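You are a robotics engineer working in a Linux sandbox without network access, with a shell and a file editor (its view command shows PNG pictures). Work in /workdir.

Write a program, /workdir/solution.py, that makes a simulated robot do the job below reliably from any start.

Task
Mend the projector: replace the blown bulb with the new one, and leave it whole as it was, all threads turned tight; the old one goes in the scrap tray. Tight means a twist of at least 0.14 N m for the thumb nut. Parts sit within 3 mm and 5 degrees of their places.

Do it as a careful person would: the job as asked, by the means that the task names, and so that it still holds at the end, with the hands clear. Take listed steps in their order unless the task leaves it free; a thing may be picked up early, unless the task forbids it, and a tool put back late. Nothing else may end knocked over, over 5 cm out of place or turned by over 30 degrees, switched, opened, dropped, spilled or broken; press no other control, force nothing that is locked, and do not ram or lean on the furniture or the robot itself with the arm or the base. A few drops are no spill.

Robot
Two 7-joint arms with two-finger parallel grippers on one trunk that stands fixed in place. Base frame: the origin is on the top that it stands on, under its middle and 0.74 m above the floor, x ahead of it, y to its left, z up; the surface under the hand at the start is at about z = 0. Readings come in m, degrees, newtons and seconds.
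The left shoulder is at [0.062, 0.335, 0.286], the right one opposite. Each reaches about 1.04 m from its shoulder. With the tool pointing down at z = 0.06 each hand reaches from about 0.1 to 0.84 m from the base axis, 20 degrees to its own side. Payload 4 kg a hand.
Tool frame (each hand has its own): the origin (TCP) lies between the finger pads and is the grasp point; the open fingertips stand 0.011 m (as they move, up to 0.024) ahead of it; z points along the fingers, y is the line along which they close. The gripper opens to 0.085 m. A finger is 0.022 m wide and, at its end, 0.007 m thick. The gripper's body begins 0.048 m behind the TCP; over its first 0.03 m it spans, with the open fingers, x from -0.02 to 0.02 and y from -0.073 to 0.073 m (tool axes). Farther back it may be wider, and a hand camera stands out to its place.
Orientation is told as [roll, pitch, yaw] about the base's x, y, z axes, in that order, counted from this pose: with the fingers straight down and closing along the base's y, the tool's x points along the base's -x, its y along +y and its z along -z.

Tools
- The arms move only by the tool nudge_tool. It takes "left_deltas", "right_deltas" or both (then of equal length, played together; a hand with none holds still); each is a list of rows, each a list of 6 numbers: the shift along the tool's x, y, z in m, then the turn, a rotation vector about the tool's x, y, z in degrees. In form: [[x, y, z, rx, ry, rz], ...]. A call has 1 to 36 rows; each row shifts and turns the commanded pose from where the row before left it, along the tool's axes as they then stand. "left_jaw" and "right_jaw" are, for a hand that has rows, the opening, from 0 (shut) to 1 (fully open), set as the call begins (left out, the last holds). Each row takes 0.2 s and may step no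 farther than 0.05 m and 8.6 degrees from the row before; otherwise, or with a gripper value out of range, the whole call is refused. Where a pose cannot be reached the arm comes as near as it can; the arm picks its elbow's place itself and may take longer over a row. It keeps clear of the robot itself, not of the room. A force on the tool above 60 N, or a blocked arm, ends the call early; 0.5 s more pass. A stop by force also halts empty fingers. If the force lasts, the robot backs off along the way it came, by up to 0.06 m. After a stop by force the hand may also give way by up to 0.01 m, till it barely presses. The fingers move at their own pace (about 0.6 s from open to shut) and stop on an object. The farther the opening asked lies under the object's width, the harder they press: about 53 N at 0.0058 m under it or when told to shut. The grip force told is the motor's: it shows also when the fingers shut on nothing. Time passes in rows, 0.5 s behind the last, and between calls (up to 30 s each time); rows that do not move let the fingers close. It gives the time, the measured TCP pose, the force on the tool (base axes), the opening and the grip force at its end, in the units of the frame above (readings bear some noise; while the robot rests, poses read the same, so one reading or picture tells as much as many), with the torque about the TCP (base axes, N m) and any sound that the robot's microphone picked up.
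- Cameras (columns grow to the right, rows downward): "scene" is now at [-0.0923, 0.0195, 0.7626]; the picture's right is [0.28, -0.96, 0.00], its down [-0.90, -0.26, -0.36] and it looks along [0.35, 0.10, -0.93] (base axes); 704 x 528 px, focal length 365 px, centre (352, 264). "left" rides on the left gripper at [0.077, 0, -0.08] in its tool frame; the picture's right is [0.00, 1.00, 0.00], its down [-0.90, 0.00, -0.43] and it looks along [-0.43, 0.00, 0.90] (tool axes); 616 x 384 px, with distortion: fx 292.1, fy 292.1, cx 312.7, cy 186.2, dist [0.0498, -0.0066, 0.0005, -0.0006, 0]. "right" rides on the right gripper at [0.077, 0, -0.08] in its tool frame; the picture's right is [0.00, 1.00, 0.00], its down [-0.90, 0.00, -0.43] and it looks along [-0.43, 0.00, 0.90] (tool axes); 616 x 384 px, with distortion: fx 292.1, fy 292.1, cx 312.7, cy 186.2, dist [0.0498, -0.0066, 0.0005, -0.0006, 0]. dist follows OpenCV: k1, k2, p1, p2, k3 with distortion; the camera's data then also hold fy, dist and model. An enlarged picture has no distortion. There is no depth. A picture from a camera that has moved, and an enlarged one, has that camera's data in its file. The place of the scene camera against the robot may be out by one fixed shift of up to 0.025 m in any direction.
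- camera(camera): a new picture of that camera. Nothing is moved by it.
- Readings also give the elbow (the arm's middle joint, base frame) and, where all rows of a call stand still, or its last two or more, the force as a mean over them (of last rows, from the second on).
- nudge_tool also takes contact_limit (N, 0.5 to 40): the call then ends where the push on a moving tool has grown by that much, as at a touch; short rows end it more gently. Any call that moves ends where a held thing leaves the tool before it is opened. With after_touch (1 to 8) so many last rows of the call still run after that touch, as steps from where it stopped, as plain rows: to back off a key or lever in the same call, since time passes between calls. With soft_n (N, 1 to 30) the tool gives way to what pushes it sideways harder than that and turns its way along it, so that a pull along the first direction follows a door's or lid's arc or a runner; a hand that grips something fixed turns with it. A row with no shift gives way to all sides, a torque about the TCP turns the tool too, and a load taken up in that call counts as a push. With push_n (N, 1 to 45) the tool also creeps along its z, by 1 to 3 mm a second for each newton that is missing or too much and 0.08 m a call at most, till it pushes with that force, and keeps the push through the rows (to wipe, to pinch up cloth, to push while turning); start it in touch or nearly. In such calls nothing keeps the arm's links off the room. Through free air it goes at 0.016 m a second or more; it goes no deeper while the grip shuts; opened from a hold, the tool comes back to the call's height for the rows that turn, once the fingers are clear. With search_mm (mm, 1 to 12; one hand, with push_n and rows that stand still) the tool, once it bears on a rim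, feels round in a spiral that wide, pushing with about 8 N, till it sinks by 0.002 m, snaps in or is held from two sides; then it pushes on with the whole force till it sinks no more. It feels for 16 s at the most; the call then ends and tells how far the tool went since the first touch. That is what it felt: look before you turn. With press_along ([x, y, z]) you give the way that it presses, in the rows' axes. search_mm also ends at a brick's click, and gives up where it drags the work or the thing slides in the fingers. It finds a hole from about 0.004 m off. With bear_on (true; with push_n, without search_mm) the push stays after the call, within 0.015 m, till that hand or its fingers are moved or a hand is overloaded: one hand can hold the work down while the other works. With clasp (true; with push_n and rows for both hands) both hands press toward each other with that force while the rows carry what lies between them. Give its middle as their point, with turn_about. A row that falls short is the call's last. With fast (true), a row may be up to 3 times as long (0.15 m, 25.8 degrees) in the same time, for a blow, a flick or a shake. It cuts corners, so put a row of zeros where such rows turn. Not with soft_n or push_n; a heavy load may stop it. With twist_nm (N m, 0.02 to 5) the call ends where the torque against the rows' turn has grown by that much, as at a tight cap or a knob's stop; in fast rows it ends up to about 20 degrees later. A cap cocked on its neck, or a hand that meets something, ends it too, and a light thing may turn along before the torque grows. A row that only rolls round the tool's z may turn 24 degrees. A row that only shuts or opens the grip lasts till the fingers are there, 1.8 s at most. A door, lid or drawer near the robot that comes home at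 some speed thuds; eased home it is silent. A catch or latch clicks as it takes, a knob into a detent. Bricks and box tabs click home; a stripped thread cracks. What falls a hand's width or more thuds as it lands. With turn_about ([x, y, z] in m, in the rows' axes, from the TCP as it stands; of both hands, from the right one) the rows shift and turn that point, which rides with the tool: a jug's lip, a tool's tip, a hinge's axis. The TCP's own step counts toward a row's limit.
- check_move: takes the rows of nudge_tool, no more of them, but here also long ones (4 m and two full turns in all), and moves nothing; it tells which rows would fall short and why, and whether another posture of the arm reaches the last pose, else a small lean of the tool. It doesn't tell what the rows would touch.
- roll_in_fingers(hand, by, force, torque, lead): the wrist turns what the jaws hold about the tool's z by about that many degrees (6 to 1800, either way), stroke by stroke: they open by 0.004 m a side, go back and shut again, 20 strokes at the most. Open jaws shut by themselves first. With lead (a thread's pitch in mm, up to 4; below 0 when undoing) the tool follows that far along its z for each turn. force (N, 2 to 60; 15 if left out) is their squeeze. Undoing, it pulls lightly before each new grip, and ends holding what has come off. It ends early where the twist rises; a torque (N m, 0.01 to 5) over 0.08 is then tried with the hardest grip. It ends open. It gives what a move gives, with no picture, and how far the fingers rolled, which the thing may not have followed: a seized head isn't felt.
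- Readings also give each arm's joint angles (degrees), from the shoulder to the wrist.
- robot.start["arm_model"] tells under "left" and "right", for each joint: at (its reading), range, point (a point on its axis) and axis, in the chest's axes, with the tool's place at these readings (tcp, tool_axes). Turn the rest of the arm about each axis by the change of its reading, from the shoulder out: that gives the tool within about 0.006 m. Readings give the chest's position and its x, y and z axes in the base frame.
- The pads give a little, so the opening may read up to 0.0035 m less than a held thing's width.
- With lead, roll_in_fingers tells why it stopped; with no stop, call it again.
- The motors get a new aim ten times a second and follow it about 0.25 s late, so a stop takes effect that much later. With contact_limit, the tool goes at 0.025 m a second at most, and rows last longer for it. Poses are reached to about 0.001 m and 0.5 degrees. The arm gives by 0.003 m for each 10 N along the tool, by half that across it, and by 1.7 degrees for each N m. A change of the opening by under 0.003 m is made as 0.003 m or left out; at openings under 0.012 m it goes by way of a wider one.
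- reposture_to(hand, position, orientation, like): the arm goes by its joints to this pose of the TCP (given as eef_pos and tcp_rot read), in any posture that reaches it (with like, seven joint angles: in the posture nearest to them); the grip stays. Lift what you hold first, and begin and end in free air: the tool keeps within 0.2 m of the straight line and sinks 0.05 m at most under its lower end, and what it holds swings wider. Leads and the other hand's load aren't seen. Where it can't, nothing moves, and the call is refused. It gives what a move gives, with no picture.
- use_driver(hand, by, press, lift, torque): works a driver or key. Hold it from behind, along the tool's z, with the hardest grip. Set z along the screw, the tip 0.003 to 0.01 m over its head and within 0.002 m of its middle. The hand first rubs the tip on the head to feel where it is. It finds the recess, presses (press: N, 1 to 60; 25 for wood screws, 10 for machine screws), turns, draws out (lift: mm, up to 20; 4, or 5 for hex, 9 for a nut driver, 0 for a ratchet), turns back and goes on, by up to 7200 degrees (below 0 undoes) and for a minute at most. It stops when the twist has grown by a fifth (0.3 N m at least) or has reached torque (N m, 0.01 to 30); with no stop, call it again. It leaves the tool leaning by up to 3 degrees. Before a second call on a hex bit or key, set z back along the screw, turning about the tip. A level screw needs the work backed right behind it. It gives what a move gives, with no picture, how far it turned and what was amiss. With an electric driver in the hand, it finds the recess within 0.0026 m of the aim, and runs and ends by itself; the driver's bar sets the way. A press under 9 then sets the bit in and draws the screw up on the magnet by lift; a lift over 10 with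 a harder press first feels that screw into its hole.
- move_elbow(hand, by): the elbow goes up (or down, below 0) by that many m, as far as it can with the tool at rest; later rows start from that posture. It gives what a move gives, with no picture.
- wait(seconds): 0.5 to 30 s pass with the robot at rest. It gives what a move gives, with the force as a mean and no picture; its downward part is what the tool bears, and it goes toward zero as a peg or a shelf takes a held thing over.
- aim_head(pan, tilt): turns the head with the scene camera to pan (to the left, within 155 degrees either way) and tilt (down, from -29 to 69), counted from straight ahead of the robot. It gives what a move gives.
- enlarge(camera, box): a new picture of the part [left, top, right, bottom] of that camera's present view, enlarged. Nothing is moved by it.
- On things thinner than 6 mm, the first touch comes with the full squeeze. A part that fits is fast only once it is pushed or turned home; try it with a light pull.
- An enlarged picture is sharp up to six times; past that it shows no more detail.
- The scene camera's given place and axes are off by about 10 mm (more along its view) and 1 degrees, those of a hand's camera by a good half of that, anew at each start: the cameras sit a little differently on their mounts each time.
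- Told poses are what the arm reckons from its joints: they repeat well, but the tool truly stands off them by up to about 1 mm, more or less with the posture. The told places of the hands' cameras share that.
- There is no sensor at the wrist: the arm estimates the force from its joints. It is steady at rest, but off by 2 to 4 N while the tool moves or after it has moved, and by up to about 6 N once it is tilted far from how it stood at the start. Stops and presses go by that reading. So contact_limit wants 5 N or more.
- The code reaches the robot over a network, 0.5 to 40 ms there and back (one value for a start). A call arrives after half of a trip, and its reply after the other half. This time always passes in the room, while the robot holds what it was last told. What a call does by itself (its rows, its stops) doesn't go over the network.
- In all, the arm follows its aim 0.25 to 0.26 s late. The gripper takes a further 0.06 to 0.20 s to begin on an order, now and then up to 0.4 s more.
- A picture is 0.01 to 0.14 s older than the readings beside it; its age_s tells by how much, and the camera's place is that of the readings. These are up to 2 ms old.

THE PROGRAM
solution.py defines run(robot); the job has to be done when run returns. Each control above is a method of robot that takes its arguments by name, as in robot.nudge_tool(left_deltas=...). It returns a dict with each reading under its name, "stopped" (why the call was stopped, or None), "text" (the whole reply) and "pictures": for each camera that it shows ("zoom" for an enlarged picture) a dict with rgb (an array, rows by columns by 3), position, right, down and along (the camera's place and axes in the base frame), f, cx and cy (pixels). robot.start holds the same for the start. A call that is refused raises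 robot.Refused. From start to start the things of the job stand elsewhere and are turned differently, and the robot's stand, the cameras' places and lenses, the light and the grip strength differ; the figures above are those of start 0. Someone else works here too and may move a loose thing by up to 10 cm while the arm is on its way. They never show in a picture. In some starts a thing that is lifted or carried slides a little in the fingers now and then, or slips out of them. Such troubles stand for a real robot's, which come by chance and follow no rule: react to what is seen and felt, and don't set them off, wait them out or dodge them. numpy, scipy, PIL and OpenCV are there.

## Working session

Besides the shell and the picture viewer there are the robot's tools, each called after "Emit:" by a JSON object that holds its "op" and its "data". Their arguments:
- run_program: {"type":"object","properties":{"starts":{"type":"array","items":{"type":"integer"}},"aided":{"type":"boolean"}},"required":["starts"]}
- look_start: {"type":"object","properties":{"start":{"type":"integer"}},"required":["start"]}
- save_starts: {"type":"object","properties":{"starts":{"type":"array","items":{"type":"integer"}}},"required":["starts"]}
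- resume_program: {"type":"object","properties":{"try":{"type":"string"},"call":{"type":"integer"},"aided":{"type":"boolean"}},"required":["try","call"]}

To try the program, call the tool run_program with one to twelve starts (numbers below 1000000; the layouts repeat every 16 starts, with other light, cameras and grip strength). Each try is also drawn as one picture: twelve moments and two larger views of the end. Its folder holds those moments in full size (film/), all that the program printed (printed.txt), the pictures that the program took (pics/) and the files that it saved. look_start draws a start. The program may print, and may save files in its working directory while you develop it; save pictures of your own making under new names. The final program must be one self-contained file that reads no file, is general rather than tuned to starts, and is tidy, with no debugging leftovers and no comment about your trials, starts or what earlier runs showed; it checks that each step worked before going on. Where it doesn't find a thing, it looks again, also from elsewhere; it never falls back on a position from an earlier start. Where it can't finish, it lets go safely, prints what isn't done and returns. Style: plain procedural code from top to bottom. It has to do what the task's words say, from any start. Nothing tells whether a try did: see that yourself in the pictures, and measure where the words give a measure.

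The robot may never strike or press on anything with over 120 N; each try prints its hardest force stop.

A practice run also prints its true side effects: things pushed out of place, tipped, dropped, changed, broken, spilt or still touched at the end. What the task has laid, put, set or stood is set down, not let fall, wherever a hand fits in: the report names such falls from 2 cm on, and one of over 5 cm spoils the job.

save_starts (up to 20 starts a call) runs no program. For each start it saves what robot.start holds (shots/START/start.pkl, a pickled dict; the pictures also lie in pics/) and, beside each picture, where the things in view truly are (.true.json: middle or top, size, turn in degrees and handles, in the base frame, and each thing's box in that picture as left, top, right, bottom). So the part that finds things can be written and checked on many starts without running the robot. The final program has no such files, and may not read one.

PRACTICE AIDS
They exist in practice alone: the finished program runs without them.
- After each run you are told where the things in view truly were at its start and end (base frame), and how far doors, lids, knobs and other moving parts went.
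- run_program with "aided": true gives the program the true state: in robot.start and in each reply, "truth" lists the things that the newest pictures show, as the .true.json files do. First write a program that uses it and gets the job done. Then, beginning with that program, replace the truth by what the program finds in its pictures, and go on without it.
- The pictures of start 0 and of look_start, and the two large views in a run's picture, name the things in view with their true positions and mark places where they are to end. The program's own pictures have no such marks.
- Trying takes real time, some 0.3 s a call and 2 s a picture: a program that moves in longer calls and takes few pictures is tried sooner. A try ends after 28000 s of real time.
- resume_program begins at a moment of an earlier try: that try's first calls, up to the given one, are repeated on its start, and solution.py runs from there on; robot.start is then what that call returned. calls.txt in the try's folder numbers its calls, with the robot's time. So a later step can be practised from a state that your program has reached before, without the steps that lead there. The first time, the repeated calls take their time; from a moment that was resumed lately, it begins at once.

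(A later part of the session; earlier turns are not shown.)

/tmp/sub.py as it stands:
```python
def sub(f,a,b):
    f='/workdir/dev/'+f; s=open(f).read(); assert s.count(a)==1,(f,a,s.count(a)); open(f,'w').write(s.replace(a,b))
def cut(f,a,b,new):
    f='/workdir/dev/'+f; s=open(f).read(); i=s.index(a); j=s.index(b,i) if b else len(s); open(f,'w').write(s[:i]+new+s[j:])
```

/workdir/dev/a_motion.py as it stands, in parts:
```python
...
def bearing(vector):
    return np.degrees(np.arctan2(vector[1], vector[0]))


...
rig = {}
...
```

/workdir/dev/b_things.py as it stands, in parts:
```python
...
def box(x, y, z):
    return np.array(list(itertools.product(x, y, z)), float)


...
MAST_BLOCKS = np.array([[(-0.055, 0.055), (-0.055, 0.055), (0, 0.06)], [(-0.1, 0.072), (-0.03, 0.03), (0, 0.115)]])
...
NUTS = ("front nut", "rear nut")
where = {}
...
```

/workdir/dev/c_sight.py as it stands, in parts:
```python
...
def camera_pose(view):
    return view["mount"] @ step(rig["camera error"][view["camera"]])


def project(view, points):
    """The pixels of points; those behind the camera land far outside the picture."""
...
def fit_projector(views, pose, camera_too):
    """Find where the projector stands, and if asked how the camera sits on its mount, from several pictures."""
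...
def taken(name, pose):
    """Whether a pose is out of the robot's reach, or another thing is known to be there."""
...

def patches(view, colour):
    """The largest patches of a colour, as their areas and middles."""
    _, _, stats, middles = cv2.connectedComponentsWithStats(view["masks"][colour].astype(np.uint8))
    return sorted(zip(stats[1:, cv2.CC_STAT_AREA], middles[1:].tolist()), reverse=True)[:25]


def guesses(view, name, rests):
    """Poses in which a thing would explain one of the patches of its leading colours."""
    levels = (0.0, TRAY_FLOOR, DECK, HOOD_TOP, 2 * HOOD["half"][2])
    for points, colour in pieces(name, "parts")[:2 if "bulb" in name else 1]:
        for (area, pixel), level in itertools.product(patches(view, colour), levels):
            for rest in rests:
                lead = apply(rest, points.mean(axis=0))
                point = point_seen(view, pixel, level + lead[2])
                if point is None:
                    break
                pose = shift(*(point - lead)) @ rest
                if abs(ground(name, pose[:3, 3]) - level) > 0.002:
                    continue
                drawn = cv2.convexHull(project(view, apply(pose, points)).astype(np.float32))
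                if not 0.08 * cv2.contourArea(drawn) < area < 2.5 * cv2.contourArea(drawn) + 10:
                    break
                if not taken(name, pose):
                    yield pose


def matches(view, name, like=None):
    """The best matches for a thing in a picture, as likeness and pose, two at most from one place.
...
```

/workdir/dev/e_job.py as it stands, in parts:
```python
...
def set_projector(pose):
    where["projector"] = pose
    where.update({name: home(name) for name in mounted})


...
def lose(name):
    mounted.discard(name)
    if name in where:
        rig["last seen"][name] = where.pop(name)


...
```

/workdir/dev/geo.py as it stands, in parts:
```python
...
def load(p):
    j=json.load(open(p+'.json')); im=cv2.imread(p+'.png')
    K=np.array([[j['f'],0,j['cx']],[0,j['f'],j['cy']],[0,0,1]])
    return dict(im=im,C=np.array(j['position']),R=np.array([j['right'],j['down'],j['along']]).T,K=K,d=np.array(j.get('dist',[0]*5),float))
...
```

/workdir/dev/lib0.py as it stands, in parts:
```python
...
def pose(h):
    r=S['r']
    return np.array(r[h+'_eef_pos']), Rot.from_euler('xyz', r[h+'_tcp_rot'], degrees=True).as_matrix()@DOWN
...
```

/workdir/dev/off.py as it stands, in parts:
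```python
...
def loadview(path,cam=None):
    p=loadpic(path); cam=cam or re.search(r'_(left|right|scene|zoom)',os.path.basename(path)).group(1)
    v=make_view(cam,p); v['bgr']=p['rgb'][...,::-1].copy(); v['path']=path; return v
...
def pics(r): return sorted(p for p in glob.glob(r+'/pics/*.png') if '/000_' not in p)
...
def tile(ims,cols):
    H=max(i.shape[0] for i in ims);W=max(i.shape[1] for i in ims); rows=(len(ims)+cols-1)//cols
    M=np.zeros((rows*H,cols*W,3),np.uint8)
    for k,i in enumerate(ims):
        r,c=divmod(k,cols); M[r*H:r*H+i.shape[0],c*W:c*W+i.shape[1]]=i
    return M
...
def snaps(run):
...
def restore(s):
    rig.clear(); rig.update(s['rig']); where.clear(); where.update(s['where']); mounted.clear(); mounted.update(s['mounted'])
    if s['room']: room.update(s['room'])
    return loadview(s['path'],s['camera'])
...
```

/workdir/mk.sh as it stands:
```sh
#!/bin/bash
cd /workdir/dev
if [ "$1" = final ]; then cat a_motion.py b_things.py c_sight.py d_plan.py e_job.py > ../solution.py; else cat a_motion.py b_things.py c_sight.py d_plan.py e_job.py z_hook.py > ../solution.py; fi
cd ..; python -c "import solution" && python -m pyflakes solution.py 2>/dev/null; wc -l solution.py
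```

Emit:
{"op": "run_program", "data": {"starts": [124,125,126,127,128,129,130,131,132,133,134,135]}}

```text
start 124: the program ran to its end; ended at 1640 s after 707 calls; force stops 0; side effects: none; picture: runs/026_start124/film.png
truly, at the start (base frame, m): lamp hood middle [0.15, -0.035, 0.113], turned -90.0 degrees; new bulb middle [0.126, -0.183, 0.013], turned 13.0 degrees; thumb nut middle [0.13, 0.01, 0.155], turned -90.0 degrees; thumb nut middle [0.17, -0.08, 0.155], turned -90.0 degrees; proj scrap top [0.202, 0.254, 0.004], turned -93.0 degrees; leaflet middle [0.47, 0.09, 0.133], turned -86.0 degrees; scrap tray middle [0.202, 0.254, 0.014], turned -93.0 degrees; slide projector middle [0.15, 0.014, 0.08], turned -90.0 degrees
truly, at the end (base frame, m): lamp hood middle [0.151, -0.036, 0.113], turned -90.0 degrees; thumb nut middle [0.13, 0.01, 0.155], turned -24.0 degrees; thumb nut middle [0.17, -0.08, 0.155], turned 163.0 degrees; blown bulb middle [0.21, 0.241, 0.017], turned 30.0 degrees; proj scrap top [0.202, 0.254, 0.004], turned -93.0 degrees
Trouble: the fingers closed to 0.0 mm on the front nut
Trouble: the left hand stopped: stopped (left hand): the held thing left the tool; the commanded pose is now the measured one
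The projector is mended.

start 125: the program ran to its end; ended at 1660 s after 777 calls; force stops 0; side effects: none; picture: runs/026_start125/film.png
truly, at the start (base frame, m): lamp hood middle [0.2, 0.185, 0.113], turned 90.0 degrees; new bulb middle [0.295, 0.493, 0.013], turned -49.0 degrees; thumb nut middle [0.22, 0.14, 0.155], turned 90.0 degrees; thumb nut middle [0.18, 0.23, 0.155], turned 90.0 degrees; proj scrap top [0.198, -0.143, 0.004], turned 103.0 degrees; slide projector middle [0.2, 0.136, 0.08], turned 90.0 degrees; bulb holder middle [0.21, 0.395, 0.009], turned 90.0 degrees
truly, at the end (base frame, m): lamp hood middle [0.2, 0.185, 0.113], turned 90.0 degrees; new bulb middle [0.2, 0.193, 0.108], turned 25.0 degrees; thumb nut middle [0.22, 0.14, 0.155], turned 49.0 degrees; thumb nut middle [0.179, 0.23, 0.155], turned 99.0 degrees; blown bulb middle [0.211, -0.133, 0.017], turned -48.0 degrees; proj scrap top [0.197, -0.143, 0.004], turned 102.0 degrees
Trouble: the right hand stopped: stopped in row 13 (right hand): the held thing left the tool; the commanded pose is now the measured one
Trouble: the left hand stopped: stopped (left hand): the held thing left the tool; the commanded pose is now the measured one
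The projector is mended.

start 126: the program ran to its end; ended at 1279 s after 577 calls; force stops 0; side effects: none; picture: runs/026_start126/film.png
truly, at the start (base frame, m): lamp hood middle [0.15, 0.135, 0.113], turned 90.0 degrees; new bulb middle [0.286, 0.324, 0.013], turned -83.0 degrees; thumb nut middle [0.17, 0.09, 0.155], turned 90.0 degrees; thumb nut middle [0.13, 0.18, 0.155], turned 90.0 degrees; proj scrap top [0.228, -0.203, 0.004], turned 64.0 degrees; slide projector middle [0.15, 0.086, 0.08], turned 90.0 degrees
truly, at the end (base frame, m): lamp hood middle [0.15, 0.135, 0.113], turned 91.0 degrees; new bulb middle [0.15, 0.143, 0.108], turned 163.0 degrees; thumb nut middle [0.17, 0.09, 0.155], turned 83.0 degrees; thumb nut middle [0.13, 0.18, 0.155], turned 14.0 degrees; blown bulb middle [0.242, -0.193, 0.017], turned 130.0 degrees; proj scrap top [0.228, -0.203, 0.004], turned 64.0 degrees
The projector is mended.

start 127: the program ran to its end; ended at 1469 s after 617 calls; force stops 0; side effects: none; picture: runs/026_start127/film.png
truly, at the start (base frame, m): lamp hood middle [0.15, -0.035, 0.113], turned -90.0 degrees; new bulb middle [0.224, -0.21, 0.013], turned 5.0 degrees; thumb nut middle [0.13, 0.01, 0.155], turned -90.0 degrees; thumb nut middle [0.17, -0.08, 0.155], turned -90.0 degrees; proj scrap top [0.26, 0.287, 0.004], turned -101.0 degrees; leaflet middle [0.47, -0.071, 0.133], turned -110.0 degrees
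truly, at the end (base frame, m): lamp hood middle [0.15, -0.034, 0.113], turned -90.0 degrees; new bulb middle [0.15, -0.043, 0.108], turned 115.0 degrees; thumb nut middle [0.13, 0.01, 0.155], turned 156.0 degrees; thumb nut middle [0.17, -0.08, 0.155], turned -13.0 degrees; blown bulb middle [0.256, 0.267, 0.016], turned 9.0 degrees; proj scrap top [0.26, 0.287, 0.004], turned -101.0 degrees
The projector is mended.

start 128: the program ran to its end; ended at 1383 s after 584 calls; force stops 0; side effects: none; picture: runs/026_start128/film.png
truly, at the start (base frame, m): lamp hood middle [0.15, -0.035, 0.113], turned -90.0 degrees; new bulb middle [0.045, -0.24, 0.013], turned 155.0 degrees; thumb nut middle [0.13, 0.01, 0.155], turned -90.0 degrees; thumb nut middle [0.17, -0.08, 0.155], turned -90.0 degrees; proj scrap top [0.249, 0.281, 0.004], turned -81.0 degrees; leaflet middle [0.405, -0.066, 0.133], turned -97.0 degrees; slide projector middle [0.15, 0.014, 0.08], turned -90.0 degrees; scrap tray middle [0.249, 0.281, 0.014], turned -81.0 degrees; bulb holder middle [0.14, -0.245, 0.009], turned -90.0 degrees
truly, at the end (base frame, m): lamp hood middle [0.15, -0.035, 0.113], turned -90.0 degrees; new bulb middle [0.15, -0.043, 0.108], turned -44.0 degrees; thumb nut middle [0.13, 0.01, 0.155], turned -179.0 degrees; thumb nut middle [0.17, -0.08, 0.155], turned 67.0 degrees; blown bulb middle [0.232, 0.272, 0.017], turned -51.0 degrees; proj scrap top [0.249, 0.281, 0.004], turned -81.0 degrees
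The projector is mended.

start 129: the program ran to its end; ended at 1421 s after 627 calls; force stops 0; side effects: none; picture: runs/026_start129/film.png
truly, at the start (base frame, m): lamp hood middle [0.15, 0.135, 0.113], turned 90.0 degrees; new bulb middle [0.283, 0.121, 0.013], turned -54.0 degrees; thumb nut middle [0.17, 0.09, 0.155], turned 90.0 degrees; thumb nut middle [0.13, 0.18, 0.155], turned 90.0 degrees; proj scrap top [0.161, -0.178, 0.004], turned 95.0 degrees
truly, at the end (base frame, m): lamp hood middle [0.15, 0.135, 0.113], turned 91.0 degrees; new bulb middle [0.15, 0.143, 0.108], turned 79.0 degrees; thumb nut middle [0.17, 0.09, 0.155], turned -167.0 degrees; thumb nut middle [0.13, 0.18, 0.155], turned 10.0 degrees; blown bulb middle [0.167, -0.172, 0.017], turned -49.0 degrees; proj scrap top [0.161, -0.178, 0.004], turned 95.0 degrees
The projector is mended.

start 130: the program ran to its end; ended at 1331 s after 595 calls; force stops 0; side effects: none; picture: runs/026_start130/film.png
truly, at the start (base frame, m): lamp hood middle [0.15, 0.135, 0.113], turned 90.0 degrees; new bulb middle [0.3, 0.177, 0.013], turned 114.0 degrees; thumb nut middle [0.17, 0.09, 0.155], turned 90.0 degrees; thumb nut middle [0.13, 0.18, 0.155], turned 90.0 degrees; proj scrap top [0.064, -0.166, 0.004], turned 99.0 degrees; slide projector middle [0.15, 0.086, 0.08], turned 90.0 degrees
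truly, at the end (base frame, m): lamp hood middle [0.151, 0.135, 0.113], turned 90.0 degrees; thumb nut middle [0.17, 0.09, 0.156], turned 72.0 degrees; thumb nut middle [0.13, 0.18, 0.156], turned 29.0 degrees; blown bulb middle [0.076, -0.165, 0.017], turned -90.0 degrees; proj scrap top [0.064, -0.166, 0.004], turned 99.0 degrees
Trouble: the left hand stopped: stopped (left hand): the held thing left the tool; the commanded pose is now the measured one
The projector is mended.

start 131: the program ran to its end; ended at 1364 s after 594 calls; force stops 0; side effects: none; picture: runs/026_start131/film.png
truly, at the start (base frame, m): lamp hood middle [0.15, -0.035, 0.113], turned -90.0 degrees; new bulb middle [0.234, -0.215, 0.013], turned -104.0 degrees; thumb nut middle [0.13, 0.01, 0.155], turned -90.0 degrees; thumb nut middle [0.17, -0.08, 0.155], turned -90.0 degrees; proj scrap top [0.276, 0.303, 0.004], turned -79.0 degrees; leaflet middle [0.431, -0.133, 0.133], turned -103.0 degrees; scrap tray middle [0.276, 0.303, 0.014], turned -79.0 degrees; bulb holder middle [0.14, -0.245, 0.009], turned -90.0 degrees; slide projector middle [0.15, 0.014, 0.08], turned -90.0 degrees
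truly, at the end (base frame, m): lamp hood middle [0.149, -0.035, 0.113], turned -90.0 degrees; new bulb middle [0.15, -0.043, 0.108], turned 71.0 degrees; thumb nut middle [0.13, 0.01, 0.155], turned -59.0 degrees; thumb nut middle [0.17, -0.08, 0.155], turned 119.0 degrees; blown bulb middle [0.274, 0.278, 0.017], turned 170.0 degrees; proj scrap top [0.276, 0.303, 0.004], turned -79.0 degrees
The projector is mended.

start 132: the program ran to its end; ended at 1340 s after 574 calls; force stops 0; side effects: none; picture: runs/026_start132/film.png
truly, at the start (base frame, m): lamp hood middle [0.15, -0.035, 0.113], turned -90.0 degrees; new bulb middle [0.004, -0.144, 0.013], turned 100.0 degrees; thumb nut middle [0.13, 0.01, 0.155], turned -90.0 degrees; thumb nut middle [0.17, -0.08, 0.155], turned -90.0 degrees; proj scrap top [0.211, 0.302, 0.004], turned -66.0 degrees; leaflet middle [0.482, -0.09, 0.133], turned -109.0 degrees; slide projector middle [0.15, 0.014, 0.08], turned -90.0 degrees; bulb holder middle [0.14, -0.245, 0.009], turned -90.0 degrees
truly, at the end (base frame, m): lamp hood middle [0.15, -0.034, 0.113], turned -90.0 degrees; new bulb middle [0.15, -0.043, 0.108], turned -84.0 degrees; thumb nut middle [0.13, 0.01, 0.155], turned -153.0 degrees; thumb nut middle [0.17, -0.08, 0.155], turned 110.0 degrees; blown bulb middle [0.222, 0.288, 0.017], turned -150.0 degrees; proj scrap top [0.211, 0.302, 0.004], turned -66.0 degrees
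The projector is mended.

start 133: the program ran to its end; ended at 1298 s after 598 calls; force stops 0; side effects: none; picture: runs/026_start133/film.png
truly, at the start (base frame, m): lamp hood middle [0.15, 0.135, 0.113], turned 90.0 degrees; new bulb middle [0.229, 0.41, 0.013], turned 51.0 degrees; thumb nut middle [0.17, 0.09, 0.155], turned 90.0 degrees; thumb nut middle [0.13, 0.18, 0.155], turned 90.0 degrees; proj scrap top [0.214, -0.192, 0.004], turned 82.0 degrees; slide projector middle [0.15, 0.086, 0.08], turned 90.0 degrees
truly, at the end (base frame, m): lamp hood middle [0.15, 0.135, 0.113], turned 90.0 degrees; new bulb middle [0.15, 0.143, 0.108], turned -78.0 degrees; thumb nut middle [0.17, 0.09, 0.155], turned 31.0 degrees; thumb nut middle [0.13, 0.18, 0.155], turned -3.0 degrees; blown bulb middle [0.223, -0.177, 0.017], turned 151.0 degrees; proj scrap top [0.214, -0.192, 0.004], turned 82.0 degrees
The projector is mended.

start 134: the program ran to its end; ended at 1947 s after 910 calls; force stops 0; side effects: none; picture: runs/026_start134/film.png
truly, at the start (base frame, m): lamp hood middle [0.15, -0.035, 0.113], turned -90.0 degrees; new bulb middle [0.273, -0.112, 0.013], turned 177.0 degrees; thumb nut middle [0.13, 0.01, 0.155], turned -90.0 degrees; thumb nut middle [0.17, -0.08, 0.155], turned -90.0 degrees; proj scrap top [0.307, 0.287, 0.004], turned -82.0 degrees; leaflet middle [0.475, -0.151, 0.133], turned -79.0 degrees; slide projector middle [0.15, 0.014, 0.08], turned -90.0 degrees; scrap tray middle [0.307, 0.287, 0.014], turned -82.0 degrees
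truly, at the end (base frame, m): lamp hood middle [0.149, -0.034, 0.113], turned -90.0 degrees; thumb nut middle [0.329, 0.126, 0.008], turned -115.0 degrees; blown bulb middle [0.305, 0.265, 0.017], turned 170.0 degrees; proj scrap top [0.307, 0.287, 0.004], turned -82.0 degrees
Trouble: the left hand stopped: stopped in row 7 (left hand): the held thing left the tool; the commanded pose is now the measured one
Trouble: what looked like the front nut is something else
Trouble: what looked like the front nut is something else
Trouble: no hand has room to move the front nut
Trouble: what looked like the front nut is something else
Trouble: what looked like the front nut is something else
Trouble: no hand has room to move the front nut
Trouble: no hand has room to move the front nut
Trouble: what looked like the front nut is something else
Trouble: what looked like the front nut is something else
Trouble: no hand has room to move the front nut
Trouble: no hand has room to move the front nut
Trouble: no hand has room to move the front nut
Trouble: the front nut can't be found
Trouble: what looked like the front nut is something else
Not done: screw the front nut tight; screw the rear nut tight; see that the old bulb is still in the tray

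start 135: the program ran to its end; ended at 1239 s after 552 calls; force stops 0; side effects: none; picture: runs/026_start135/film.png
truly, at the start (base frame, m): lamp hood middle [0.2, -0.015, 0.113], turned 90.0 degrees; new bulb middle [0.109, 0.146, 0.013], turned 90.0 degrees; thumb nut middle [0.22, -0.06, 0.155], turned 90.0 degrees; thumb nut middle [0.18, 0.03, 0.155], turned 90.0 degrees; proj scrap top [0.272, -0.321, 0.004], turned 96.0 degrees; slide projector middle [0.2, -0.064, 0.08], turned 90.0 degrees; bulb holder middle [0.21, 0.195, 0.009], turned 90.0 degrees; scrap tray middle [0.272, -0.321, 0.014], turned 96.0 degrees
truly, at the end (base frame, m): lamp hood middle [0.201, -0.015, 0.113], turned 90.0 degrees; new bulb middle [0.2, -0.007, 0.108], turned -7.0 degrees; thumb nut middle [0.22, -0.06, 0.155], turned 121.0 degrees; thumb nut middle [0.18, 0.03, 0.155], turned 146.0 degrees; blown bulb middle [0.285, -0.307, 0.017], turned -50.0 degrees; proj scrap top [0.272, -0.321, 0.004], turned 96.0 degrees
The projector is mended.
```

View /workdir/runs/026_start134/film.png

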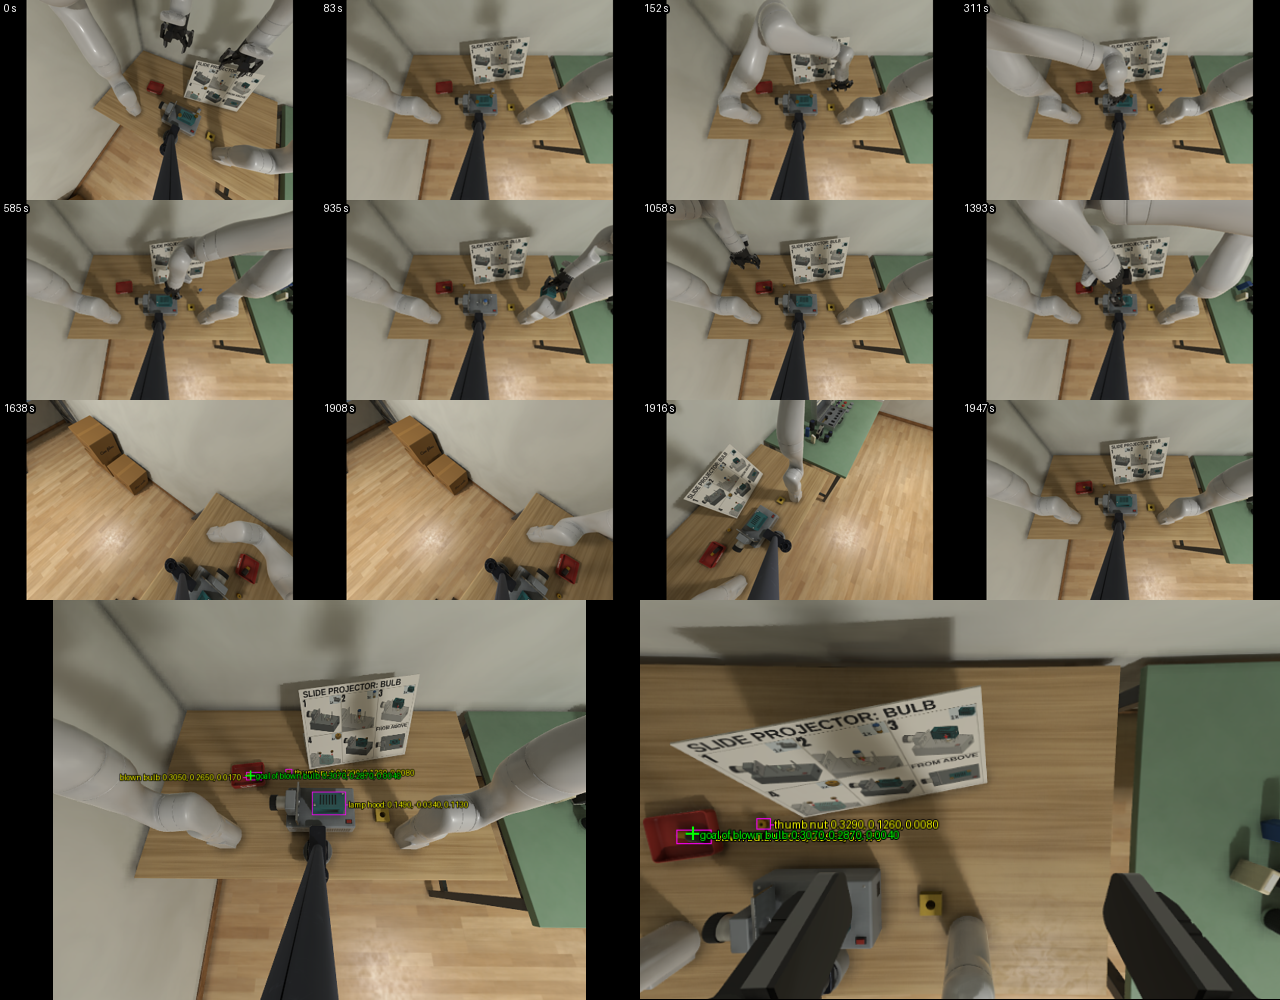

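```bash
cd /workdir && ls runs/026_start134 && head -5 runs/026_start134/calls.txt | cut -c1-200 && grep -n "left the tool" runs/026_start134/calls.txt | cut -c1-250; ls runs/026_start134/pics/*.png | wc -l; cat pm.py
```

```text
calls.txt
film
film.png
pics
printed.txt
solution.py
1 8.3 s reposture_to
2 8.3 s camera
3 9.2 s nudge_tool
4 16.9 s reposture_to
5 16.9 s camera
257
"""montage: pm.py run:pic,pic run:pic ..."""
import cv2,glob,sys,numpy as np
ims=[]
for a in sys.argv[1:]:
    r,ns=a.split(':'); F=sorted((p for p in glob.glob(f'runs/{r}/pics/*.png') if '/000_' not in p),key=lambda p:int(p.split('/')[-1].split('_')[0]))
    for n in ns.split(','):
        i=cv2.resize(cv2.imread(F[int(n)-1]),(616,384)); cv2.putText(i,f'{r} {n}',(5,18),0,.6,(0,255,0),1); ims.append(i)
c=min(3,len(ims))
while len(ims)%c: ims.append(np.zeros_like(ims[0]))
cv2.imwrite('pics/a.png',np.vstack([np.hstack(ims[i:i+c]) for i in range(0,len(ims),c)]))
```

```bash
cd /workdir && awk '$2>1030 && $2<1200' runs/026_start134/calls.txt | awk '{printf "%s:%s:%s ", $1,$2,substr($4,1,4)}' | cut -c1-1800; echo; python - <<'EOF'
import glob,json
F=sorted((p for p in glob.glob('runs/026_start134/pics/*.json') if '/000_' not in p),key=lambda p:int(p.split('/')[-1].split('_')[0]))
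for i,f in enumerate(F):
    j=json.load(open(f))
    if 62<i<112: print(i+1,f.split('/')[-1][:-5],[round(x,2) for x in j['position']],end=' | ')
EOF
```

```text
471:1031.4:repo 472:1034.5:repo 473:1035.3:nudg 474:1035.3:came 475:1035.3:enla 476:1039.9:repo 477:1040.6:nudg 478:1040.6:came 479:1040.7:enla 480:1043.0:repo 481:1043.7:nudg 482:1043.8:came 483:1043.8:enla 484:1048.4:repo 485:1049.1:nudg 486:1049.1:came 487:1049.1:enla 488:1050.7:wait 489:1051.4:nudg 490:1051.4:came 491:1054.4:repo 492:1057.2:repo 493:1057.8:nudg 494:1057.8:came 495:1057.9:came 496:1058.0:came 497:1062.9:repo 498:1063.6:nudg 499:1063.6:came 500:1067.9:repo 501:1068.7:nudg 502:1068.7:came 503:1068.8:enla 504:1072.2:repo 505:1073.0:nudg 506:1073.0:came 507:1077.8:repo 508:1080.7:repo 509:1082.5:repo 510:1084.2:repo 511:1084.9:nudg 512:1084.9:came 513:1089.1:repo 514:1093.0:repo 515:1093.7:nudg 516:1093.7:came 517:1097.3:repo 518:1100.6:repo 519:1104.1:repo 520:1107.6:repo 521:1108.3:nudg 522:1108.3:came 523:1111.0:repo 524:1113.2:repo 525:1116.3:repo 526:1117.0:nudg 527:1117.0:came 528:1117.2:enla 529:1120.1:repo 530:1122.6:repo 531:1130.8:repo 532:1133.4:repo 533:1135.7:repo 534:1136.4:nudg 535:1136.4:came 536:1136.5:enla 537:1142.4:repo 538:1147.2:repo 539:1148.2:repo 540:1148.8:nudg 541:1148.8:came 542:1148.9:enla 543:1164.8:wait 544:1170.0:nudg 545:1170.1:came 546:1170.2:enla 547:1183.8:wait 548:1189.1:nudg 549:1189.1:came 550:1189.2:enla 551:1189.5:came 552:1189.6:came 553:1192.9:repo 554:1195.0:repo 555:1196.1:repo 556:1196.8:nudg 557:1196.8:came 558:1196.9:enla 559:1199.7:repo 

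64 242_left [0.2, -0.1, 0.33] | 65 243_scene [-0.09, 0.0, 0.76] | 66 244_right [0.47, -0.33, 0.7] | 67 247_left [0.23, -0.2, 0.33] | 68 250_left [0.22, -0.04, 0.33] | 69 255_left [-0.13, -0.2, 0.33] | 70 261_left [0.27, -0.2, 0.33] | 71 262_zoom [0.27, -0.2, 0.33] | 72 269_right [0.19, -0.47, 0.33] | 73 270_zoom [0.19, -0.47, 0.33] | 74 276_right [0.23, 0.2, 0.33] | 75 284_right [-0.13, 0.2, 0.33] | 76 285_zoom [-0.13, 0.2, 0.33] | 77 290_right [0.02, 0.14, 0.28] | 78 291_zoom [0.02, 0.14, 0.28] | 79 296_right [0.22, -0.02, 0.31] | 80 348_right [0.34, 0.21, 0.17] | 81 353_right [0.15, 0.04, 0.27] | 82 357_right [0.15, 0.04, 0.32] | 83 363_right [0.28, -0.42, 0.24] | 84 367_right [0.28, -0.42, 0.14] | 85 370_right [0.28, -0.42, 0.2] | 86 376_left [0.38, 0.29, 0.33] | 87 382_left [0.15, -0.12, 0.27] | 88 391_left [0.28, 0.16, 0.11] | 89 399_left [0.37, 0.24, 0.33] | 90 400_left [0.37, 0.24, 0.33] | 91 405_left [0.22, 0.04, 0.31] | 92 408_left [0.21, -0.13, 0.38] | 93 411_left [0.09, -0.04, 0.38] | 94 414_left [0.07, -0.09, 0.31] | 95 420_left [0.29, -0.23, 0.17] | 96 447_left [0.22, 0.04, 0.31] | 97 450_left [0.21, -0.13, 0.38] | 98 453_left [0.09, -0.04, 0.38] | 99 456_left [0.07, -0.09, 0.31] | 100 463_right [0.28, -0.42, 0.2] | 101 468_right [0.28, -0.42, 0.24] | 102 476_right [0.15, 0.04, 0.32] | 103 480_right [0.15, 0.04, 0.22] | 104 485_right [0.15, 0.04, 0.32] | 105 490_right [0.13, -0.02, 0.33] | 106 491_scene [-0.09, 0.0, 0.76] | 107 492_zoom [-0.09, 0.0, 0.76] | 108 495_right [0.38, 0.14, 0.22] | 109 496_zoom [0.38, 0.14, 0.22] | 110 500_right [0.39, 0.33, 0.28] | 111 501_zoom [0.39, 0.33, 0.28] | 112 504_right [0.29, 0.37, 0.28] | 
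```

```bash
cd /workdir && python - <<'EOF'
import glob,json
F=sorted((p for p in glob.glob('runs/026_start134/pics/*.json') if '/000_' not in p),key=lambda p:int(p.split('/')[-1].split('_')[0]))
C=[l.split() for l in open('runs/026_start134/calls.txt')]
P=[c for c in C if c[3] in('camera','enlarge')]
print(len(F),len(P),[ (c[0],c[1]) for c in C if c[3]=='wait'][:8])
for i,f in enumerate(F):
    j=json.load(open(f))
    if 28<i<82: print(i+1,'c'+P[i][0],P[i][1],f.split('/')[-1][:-5].split('_')[1],[round(x,2) for x in j['position']],end=' | ')
EOF
```

```text
254 254 [('150', '313.9'), ('176', '351.5'), ('203', '395.4'), ('434', '973.2'), ('461', '1009.8'), ('488', '1050.7'), ('543', '1164.8'), ('547', '1183.8')]
30 c62 88.8 zoom [0.47, -0.33, 0.7] | 31 c63 89.0 zoom [-0.09, 0.0, 0.76] | 32 c64 89.4 zoom [0.46, 0.33, 0.7] | 33 c65 89.8 zoom [0.47, -0.33, 0.7] | 34 c66 90.3 zoom [-0.09, 0.0, 0.76] | 35 c72 111.0 left [0.2, -0.12, 0.17] | 36 c84 139.3 left [0.31, -0.33, 0.17] | 37 c85 139.6 left [0.31, -0.33, 0.17] | 38 c90 158.0 left [0.28, -0.14, 0.12] | 39 c102 191.2 left [0.23, -0.29, 0.21] | 40 c103 191.3 left [0.23, -0.29, 0.21] | 41 c110 202.9 left [0.18, -0.05, 0.31] | 42 c153 317.1 left [0.18, 0.07, 0.33] | 43 c156 323.5 left [0.19, -0.03, 0.33] | 44 c157 323.9 zoom [0.19, -0.03, 0.33] | 45 c161 334.0 left [-0.01, -0.09, 0.3] | 46 c162 334.0 zoom [-0.01, -0.09, 0.3] | 47 c165 337.6 left [0.02, -0.2, 0.29] | 48 c166 337.6 zoom [0.02, -0.2, 0.29] | 49 c170 345.1 left [0.3, -0.2, 0.29] | 50 c171 345.2 zoom [0.3, -0.2, 0.29] | 51 c174 349.8 left [0.3, -0.02, 0.29] | 52 c175 349.8 zoom [0.3, -0.02, 0.29] | 53 c178 354.4 left [0.3, -0.02, 0.36] | 54 c179 354.8 zoom [0.3, -0.02, 0.36] | 55 c185 372.1 left [0.05, 0.05, 0.3] | 56 c186 372.1 zoom [0.05, 0.05, 0.3] | 57 c191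 380.0 left [-0.02, -0.18, 0.29] | 58 c192 380.0 zoom [-0.02, -0.18, 0.29] | 59 c197 389.7 left [0.29, -0.14, 0.3] | 60 c198 389.7 zoom [0.29, -0.14, 0.3] | 61 c201 393.5 left [0.24, -0.04, 0.36] | 62 c202 393.5 zoom [0.24, -0.04, 0.36] | 63 c205 396.1 left [0.24, -0.04, 0.36] | 64 c208 399.2 left [0.2, -0.1, 0.33] | 65 c209 399.3 scene [-0.09, 0.0, 0.76] | 66 c210 399.5 right [0.47, -0.33, 0.7] | 67 c213 402.1 left [0.23, -0.2, 0.33] | 68 c216 405.7 left [0.22, -0.04, 0.33] | 69 c221 417.5 left [-0.13, -0.2, 0.33] | 70 c226 426.4 left [0.27, -0.2, 0.33] | 71 c227 426.7 zoom [0.27, -0.2, 0.33] | 72 c234 442.7 right [0.19, -0.47, 0.33] | 73 c235 442.9 zoom [0.19, -0.47, 0.33] | 74 c240 453.9 right [0.23, 0.2, 0.33] | 75 c247 473.7 right [-0.13, 0.2, 0.33] | 76 c248 473.8 zoom [-0.13, 0.2, 0.33] | 77 c253 485.5 right [0.02, 0.14, 0.28] | 78 c254 485.5 zoom [0.02, 0.14, 0.28] | 79 c259 494.4 right [0.22, -0.02, 0.31] | 80 c306 625.2 right [0.34, 0.21, 0.17] | 81 c310 650.2 right [0.15, 0.04, 0.27] | 82 c314 658.9 right [0.15, 0.04, 0.32] | 
```

```bash
cd /workdir && python pm.py 026_start134:42,44,46,50,54,62,75,76,78 && python -c "
import cv2; i=cv2.imread('pics/a.png'); cv2.imwrite('pics/a.png',cv2.resize(i,None,fx=.8,fy=.8,interpolation=cv2.INTER_AREA))"
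```

```text
(no output)
```

View /workdir/pics/a.png

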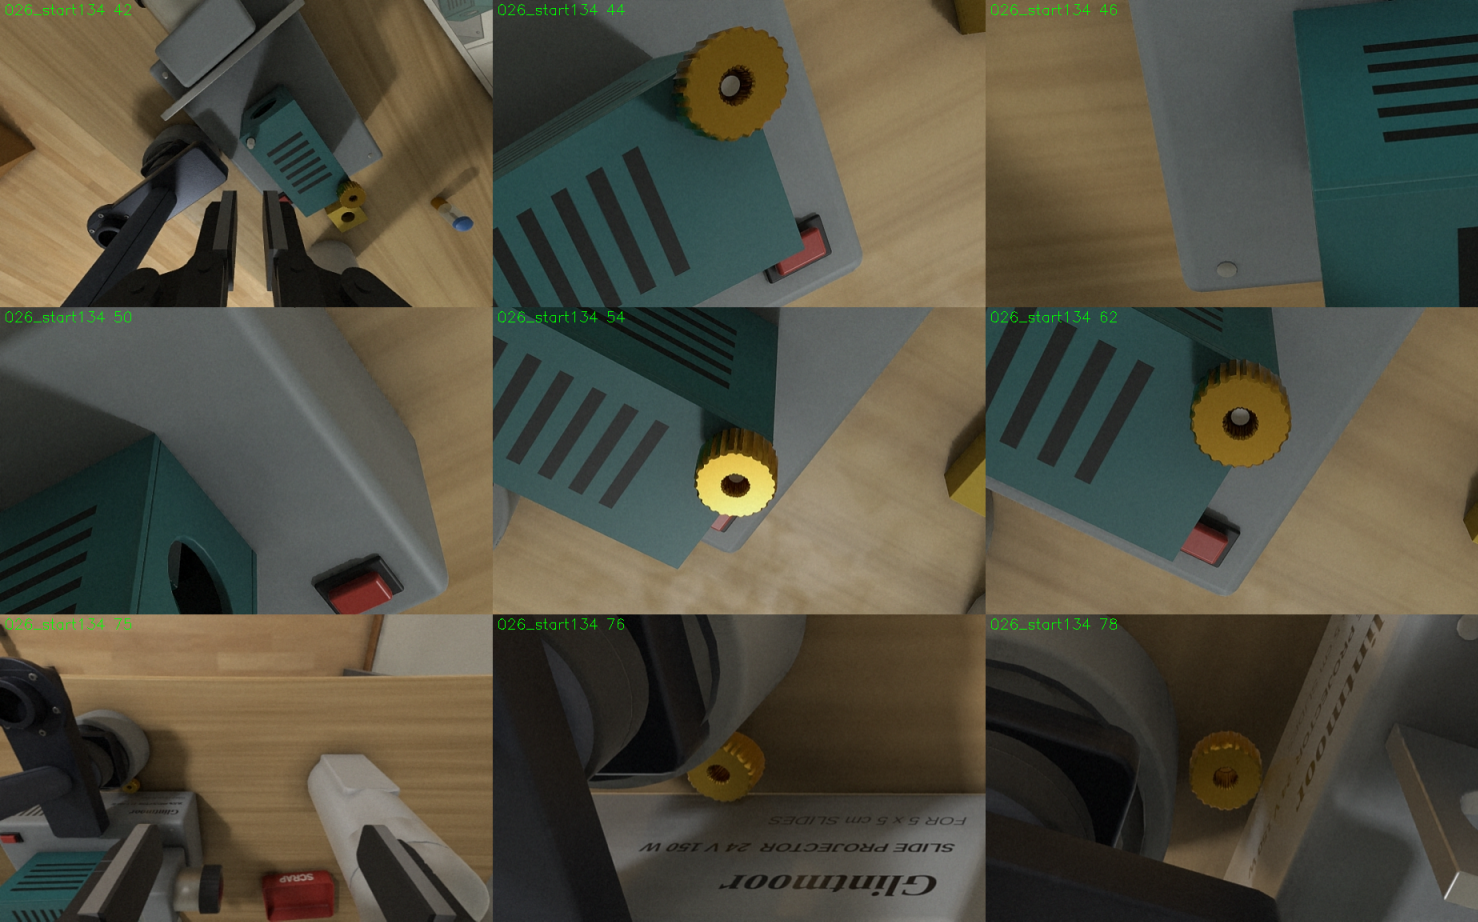

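```bash
cd /workdir && cat > dev/t54.py <<'EOF'
for f in ('a_motion','b_things','c_sight','d_plan','e_job','off'): exec(open('/workdir/dev/'+f+'.py').read())
S=snaps('025_start118'); s=[x for x in S if 'take_nut_off' in x['stack']][0]; restore(s)
print({k:(v[:3,3].round(3),round(bearing(v[:3,0]))) for k,v in where.items()})
F=sorted(pics('/workdir/runs/026_start134'),key=lambda p:int(p.split('/')[-1].split('_')[0]))
rig['camera error']={c:np.zeros(6) for c in('left','right','scene')}; rig['cast']={}
V=[loadview(F[n-1],'right') for n in (75,77)]+[loadview(F[n-1],'left') for n in (42,69)]
for v in V[:2]:
    print([(round(a,2),p[:3,3].round(4)) for a,p in matches(v,'front nut')[:3]])
ims=[]
for v in V:
    k=2; im=cv2.resize(v['bgr'],None,fx=k,fy=k,interpolation=cv2.INTER_CUBIC); im=np.clip(255*(im/255.)**.6,0,255).astype(np.uint8)
    def draw(P,c):
        for u in project(v,P): cv2.circle(im,tuple(int(round((a+.5)*k-.5)) for a in u),1,c,-1)
    a=np.linspace(0,2*np.pi,90)
    for r,z,c in ((.046,0,(0,255,0)),(.046,.04,(0,255,255))): draw(np.c_[r*np.cos(a),r*np.sin(a),0*a+z],c)
    B=box(*MAST_BLOCKS[1])
    for i in range(8):
        for j in range(i):
            if (B[i]!=B[j]).sum()==1: draw(np.linspace(B[i],B[j],20),(255,0,255))
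    c=(project(v,[0.01,0,0.04])[0]*k).astype(int); c=np.clip(c,(280,220),np.array(im.shape[1::-1])-(280,220)); ims.append(im[c[1]-220:c[1]+220,c[0]-280:c[0]+280])
cv2.imwrite('pics/a.png',tile(ims,2))
EOF
python dev/t54.py
```

```text
{'projector': (array([ 0.151, -0.035, -0.   ]), 90), 'tray': (array([0.3  , 0.286, 0.014]), 98), 'holder': (array([ 0.14 , -0.244,  0.009]), 0), 'front nut': (array([0.131, 0.01 , 0.155]), 90), 'old bulb': (array([ 0.151, -0.043,  0.108]), 90), 'hood': (array([ 0.151, -0.035,  0.113]), 90), 'rear nut': (array([ 0.172, -0.081,  0.155]), 90), 'new bulb': (array([ 0.271, -0.322,  0.03 ]), 0)}
[(np.float64(0.85), array([0.0652, 0.0177, 0.011 ])), (np.float64(0.85), array([0.0653, 0.0171, 0.011 ]))]
[(np.float64(0.91), array([0.0674, 0.0148, 0.0105])), (np.float64(0.89), array([0.0678, 0.0148, 0.0105]))]
```

View /workdir/pics/a.png

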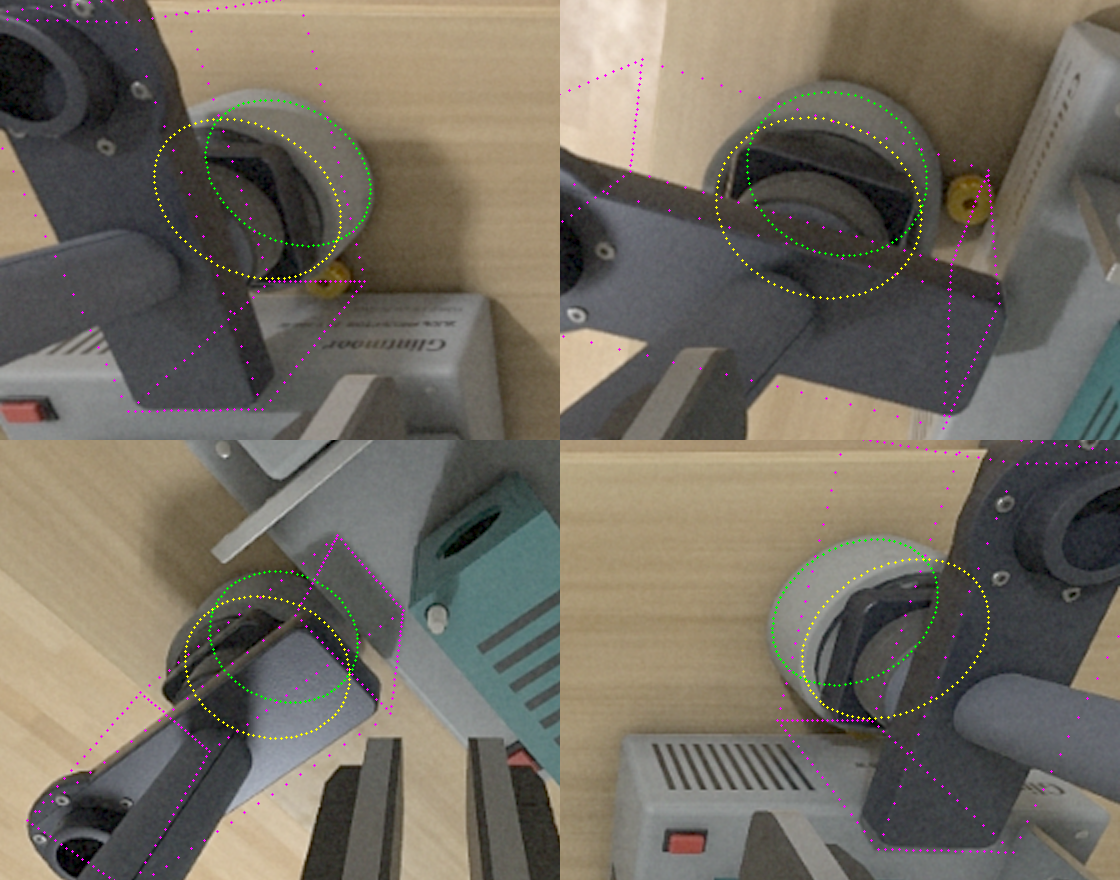

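```bash
cd /workdir && cat > dev/t55.py <<'EOF'
import glob,re,collections
R=collections.defaultdict(list); N=collections.Counter()
for f in sorted(glob.glob('/workdir/runs/01[6-9]_*/log.txt')+glob.glob('/workdir/runs/02[025]_*/log.txt')):
    L=open(f).read().split('\n'); run=f.split('/')[-2].replace('start',''); prev=''
    for i,l in enumerate(L):
        m=re.match(r'\s+LOWER (.*) (-?[\d.]+)$',l)
        if m and 'feel_for_hole' not in ' '.join(L[i-5:i]):
            kind=m.group(1)[-4:].strip()+('/table' if 'set_on_table' in ' '.join(L[i-6:i]) else '/other'); N[kind]+=1
            R[kind].append((float(m.group(2)),run))
import numpy as np
for k,v in sorted(R.items()):
    a=np.array([x for x,_ in v]); med=np.median(a)
    print(k,len(a),'median',med,[(x,r) for x,r in sorted(v) if abs(x-med)>2.2][:22])
EOF
python dev/t55.py | cut -c1-700
```

```text
bulb/other 97 median 0.9 [(-1.9, '025_121'), (-1.6, '019_67'), (-1.5, '018_63'), (-1.5, '019_65'), (-1.4, '018_49'), (-1.4, '022_101'), (3.2, '022_102'), (6.7, '018_60'), (12.5, '018_49'), (12.7, '016_6'), (12.7, '016_6'), (12.8, '022_105'), (12.9, '019_71'), (13.0, '016_6'), (13.1, '019_74'), (16.6, '022_108')]
bulb/table 107 median 0.1 [(2.6, '018_48'), (2.7, '019_78'), (3.0, '019_70'), (3.0, '019_71'), (3.2, '025_123'), (3.3, '025_123'), (4.6, '022_107'), (5.5, '018_60')]
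hood/other 47 median 0.5 [(3.4, '025_115'), (3.5, '025_118'), (5.1, '018_60'), (6.7, '018_63'), (8.8, '018_61'), (21.0, '018_52'), (79.8, '018_52'), (80.7, '018_56'), (85.2, '018_56')]
hood/table 63 median 0.6 [(4.2, '018_48'), (4.3, '018_63'), (7.8, '018_61'), (10.0, '018_52'), (10.7, '018_56'), (11.1, '018_52'), (12.9, '018_52'), (13.3, '018_56'), (13.5, '018_52'), (13.5, '018_56'), (13.6, '018_56'), (13.7, '018_52'), (13.7, '018_52'), (13.8, '018_52'), (18.1, '018_56')]
nut/other 88 median 0.1 [(-6.0, '019_67'), (2.4, '022_106'), (3.1, '025_121'), (3.6, '019_71'), (3.8, '019_68'), (4.3, '022_107'), (4.5, '019_67'), (4.6, '019_66'), (4.7, '022_101'), (4.7, '025_112'), (4.7, '025_116'), (4.7, '025_118'), (4.8, '019_74'), (4.8, '022_106'), (4.8, '025_112'), (4.8, '025_121'), (4.9, '019_70'), (4.9, '019_70'), (4.9, '019_76'), (4.9, '022_100'), (5.0, '019_67'), (5.0, '022_100')]
nut/table 130 median 0.0 [(5.9, '022_108')]
```

```bash
cd /workdir && cat > /tmp/ed.py <<'EOF'
exec(open('/tmp/sub.py').read())
sub('c_sight.py','''def patches(view, colour):''','''def behind_nut(view, pose):
    """Whether a nut on its post stands in the line of sight to a pose."""
    ray = np.linspace(camera_pose(view)[:3, 3], pose[:3, 3], 200)
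    return any(cdist(ray, [where[nut][:3, 3]]).min() < 0.007 for nut in mounted & set(NUTS))


def patches(view, colour):''')
sub('c_sight.py','''                if not taken(name, pose):
                    yield pose''','''                if not taken(name, pose) and not (name in NUTS and behind_nut(view, pose)):
                    yield pose''')
EOF
python /tmp/ed.py && ./mk.sh && cat > dev/t56.py <<'EOF'
for f in ('a_motion','b_things','c_sight','d_plan','e_job','off'): exec(open('/workdir/dev/'+f+'.py').read())
S=snaps('025_start118'); s=[x for x in S if 'take_nut_off' in x['stack']][0]; restore(s); lose('front nut')
F=sorted(pics('/workdir/runs/026_start134'),key=lambda p:int(p.split('/')[-1].split('_')[0]))
rig['camera error']={c:np.zeros(6) for c in('left','right','scene')}; rig['cast']={}
V=[loadview(F[n-1],'left') for n in (42,43,51,53,61,64)]
set_projector(fit_projector(V,where['projector'],True)); print(rig['camera error']['left'])
new=behind_nut
for n in (43,44,53,54,61,62):
    v=loadview(F[n-1],'left'); out=[]
    for behind_nut in (lambda *a:False,new): out.append([(round(float(a),2),p[:3,3].round(3).tolist()) for a,p in matches(v,'front nut')[:1]])
    print(n,*out)
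EOF
python dev/t56.py
```

```text
2027 solution.py
[-0.0008 -0.0044  0.0065 -0.2068  0.48   -0.3022]
43 [(0.55, [0.161, -0.108, 0.089])] [(0.08, [0.124, -0.228, 0.011])]
44 [(0.56, [0.16, -0.108, 0.089])] [(0.12, [0.128, -0.219, 0.011])]
53 [(0.76, [0.125, -0.102, 0.089])] [(0.18, [-0.341, 0.099, 0.011])]
54 [(0.67, [0.129, -0.102, 0.089])] [(0.06, [0.049, -0.138, 0.008])]
61 [(0.6, [0.146, -0.095, 0.089])] [(0.08, [-0.421, 0.093, 0.011])]
62 [(0.56, [0.144, -0.101, 0.089])] [(0.12, [0.115, -0.223, 0.011])]
```

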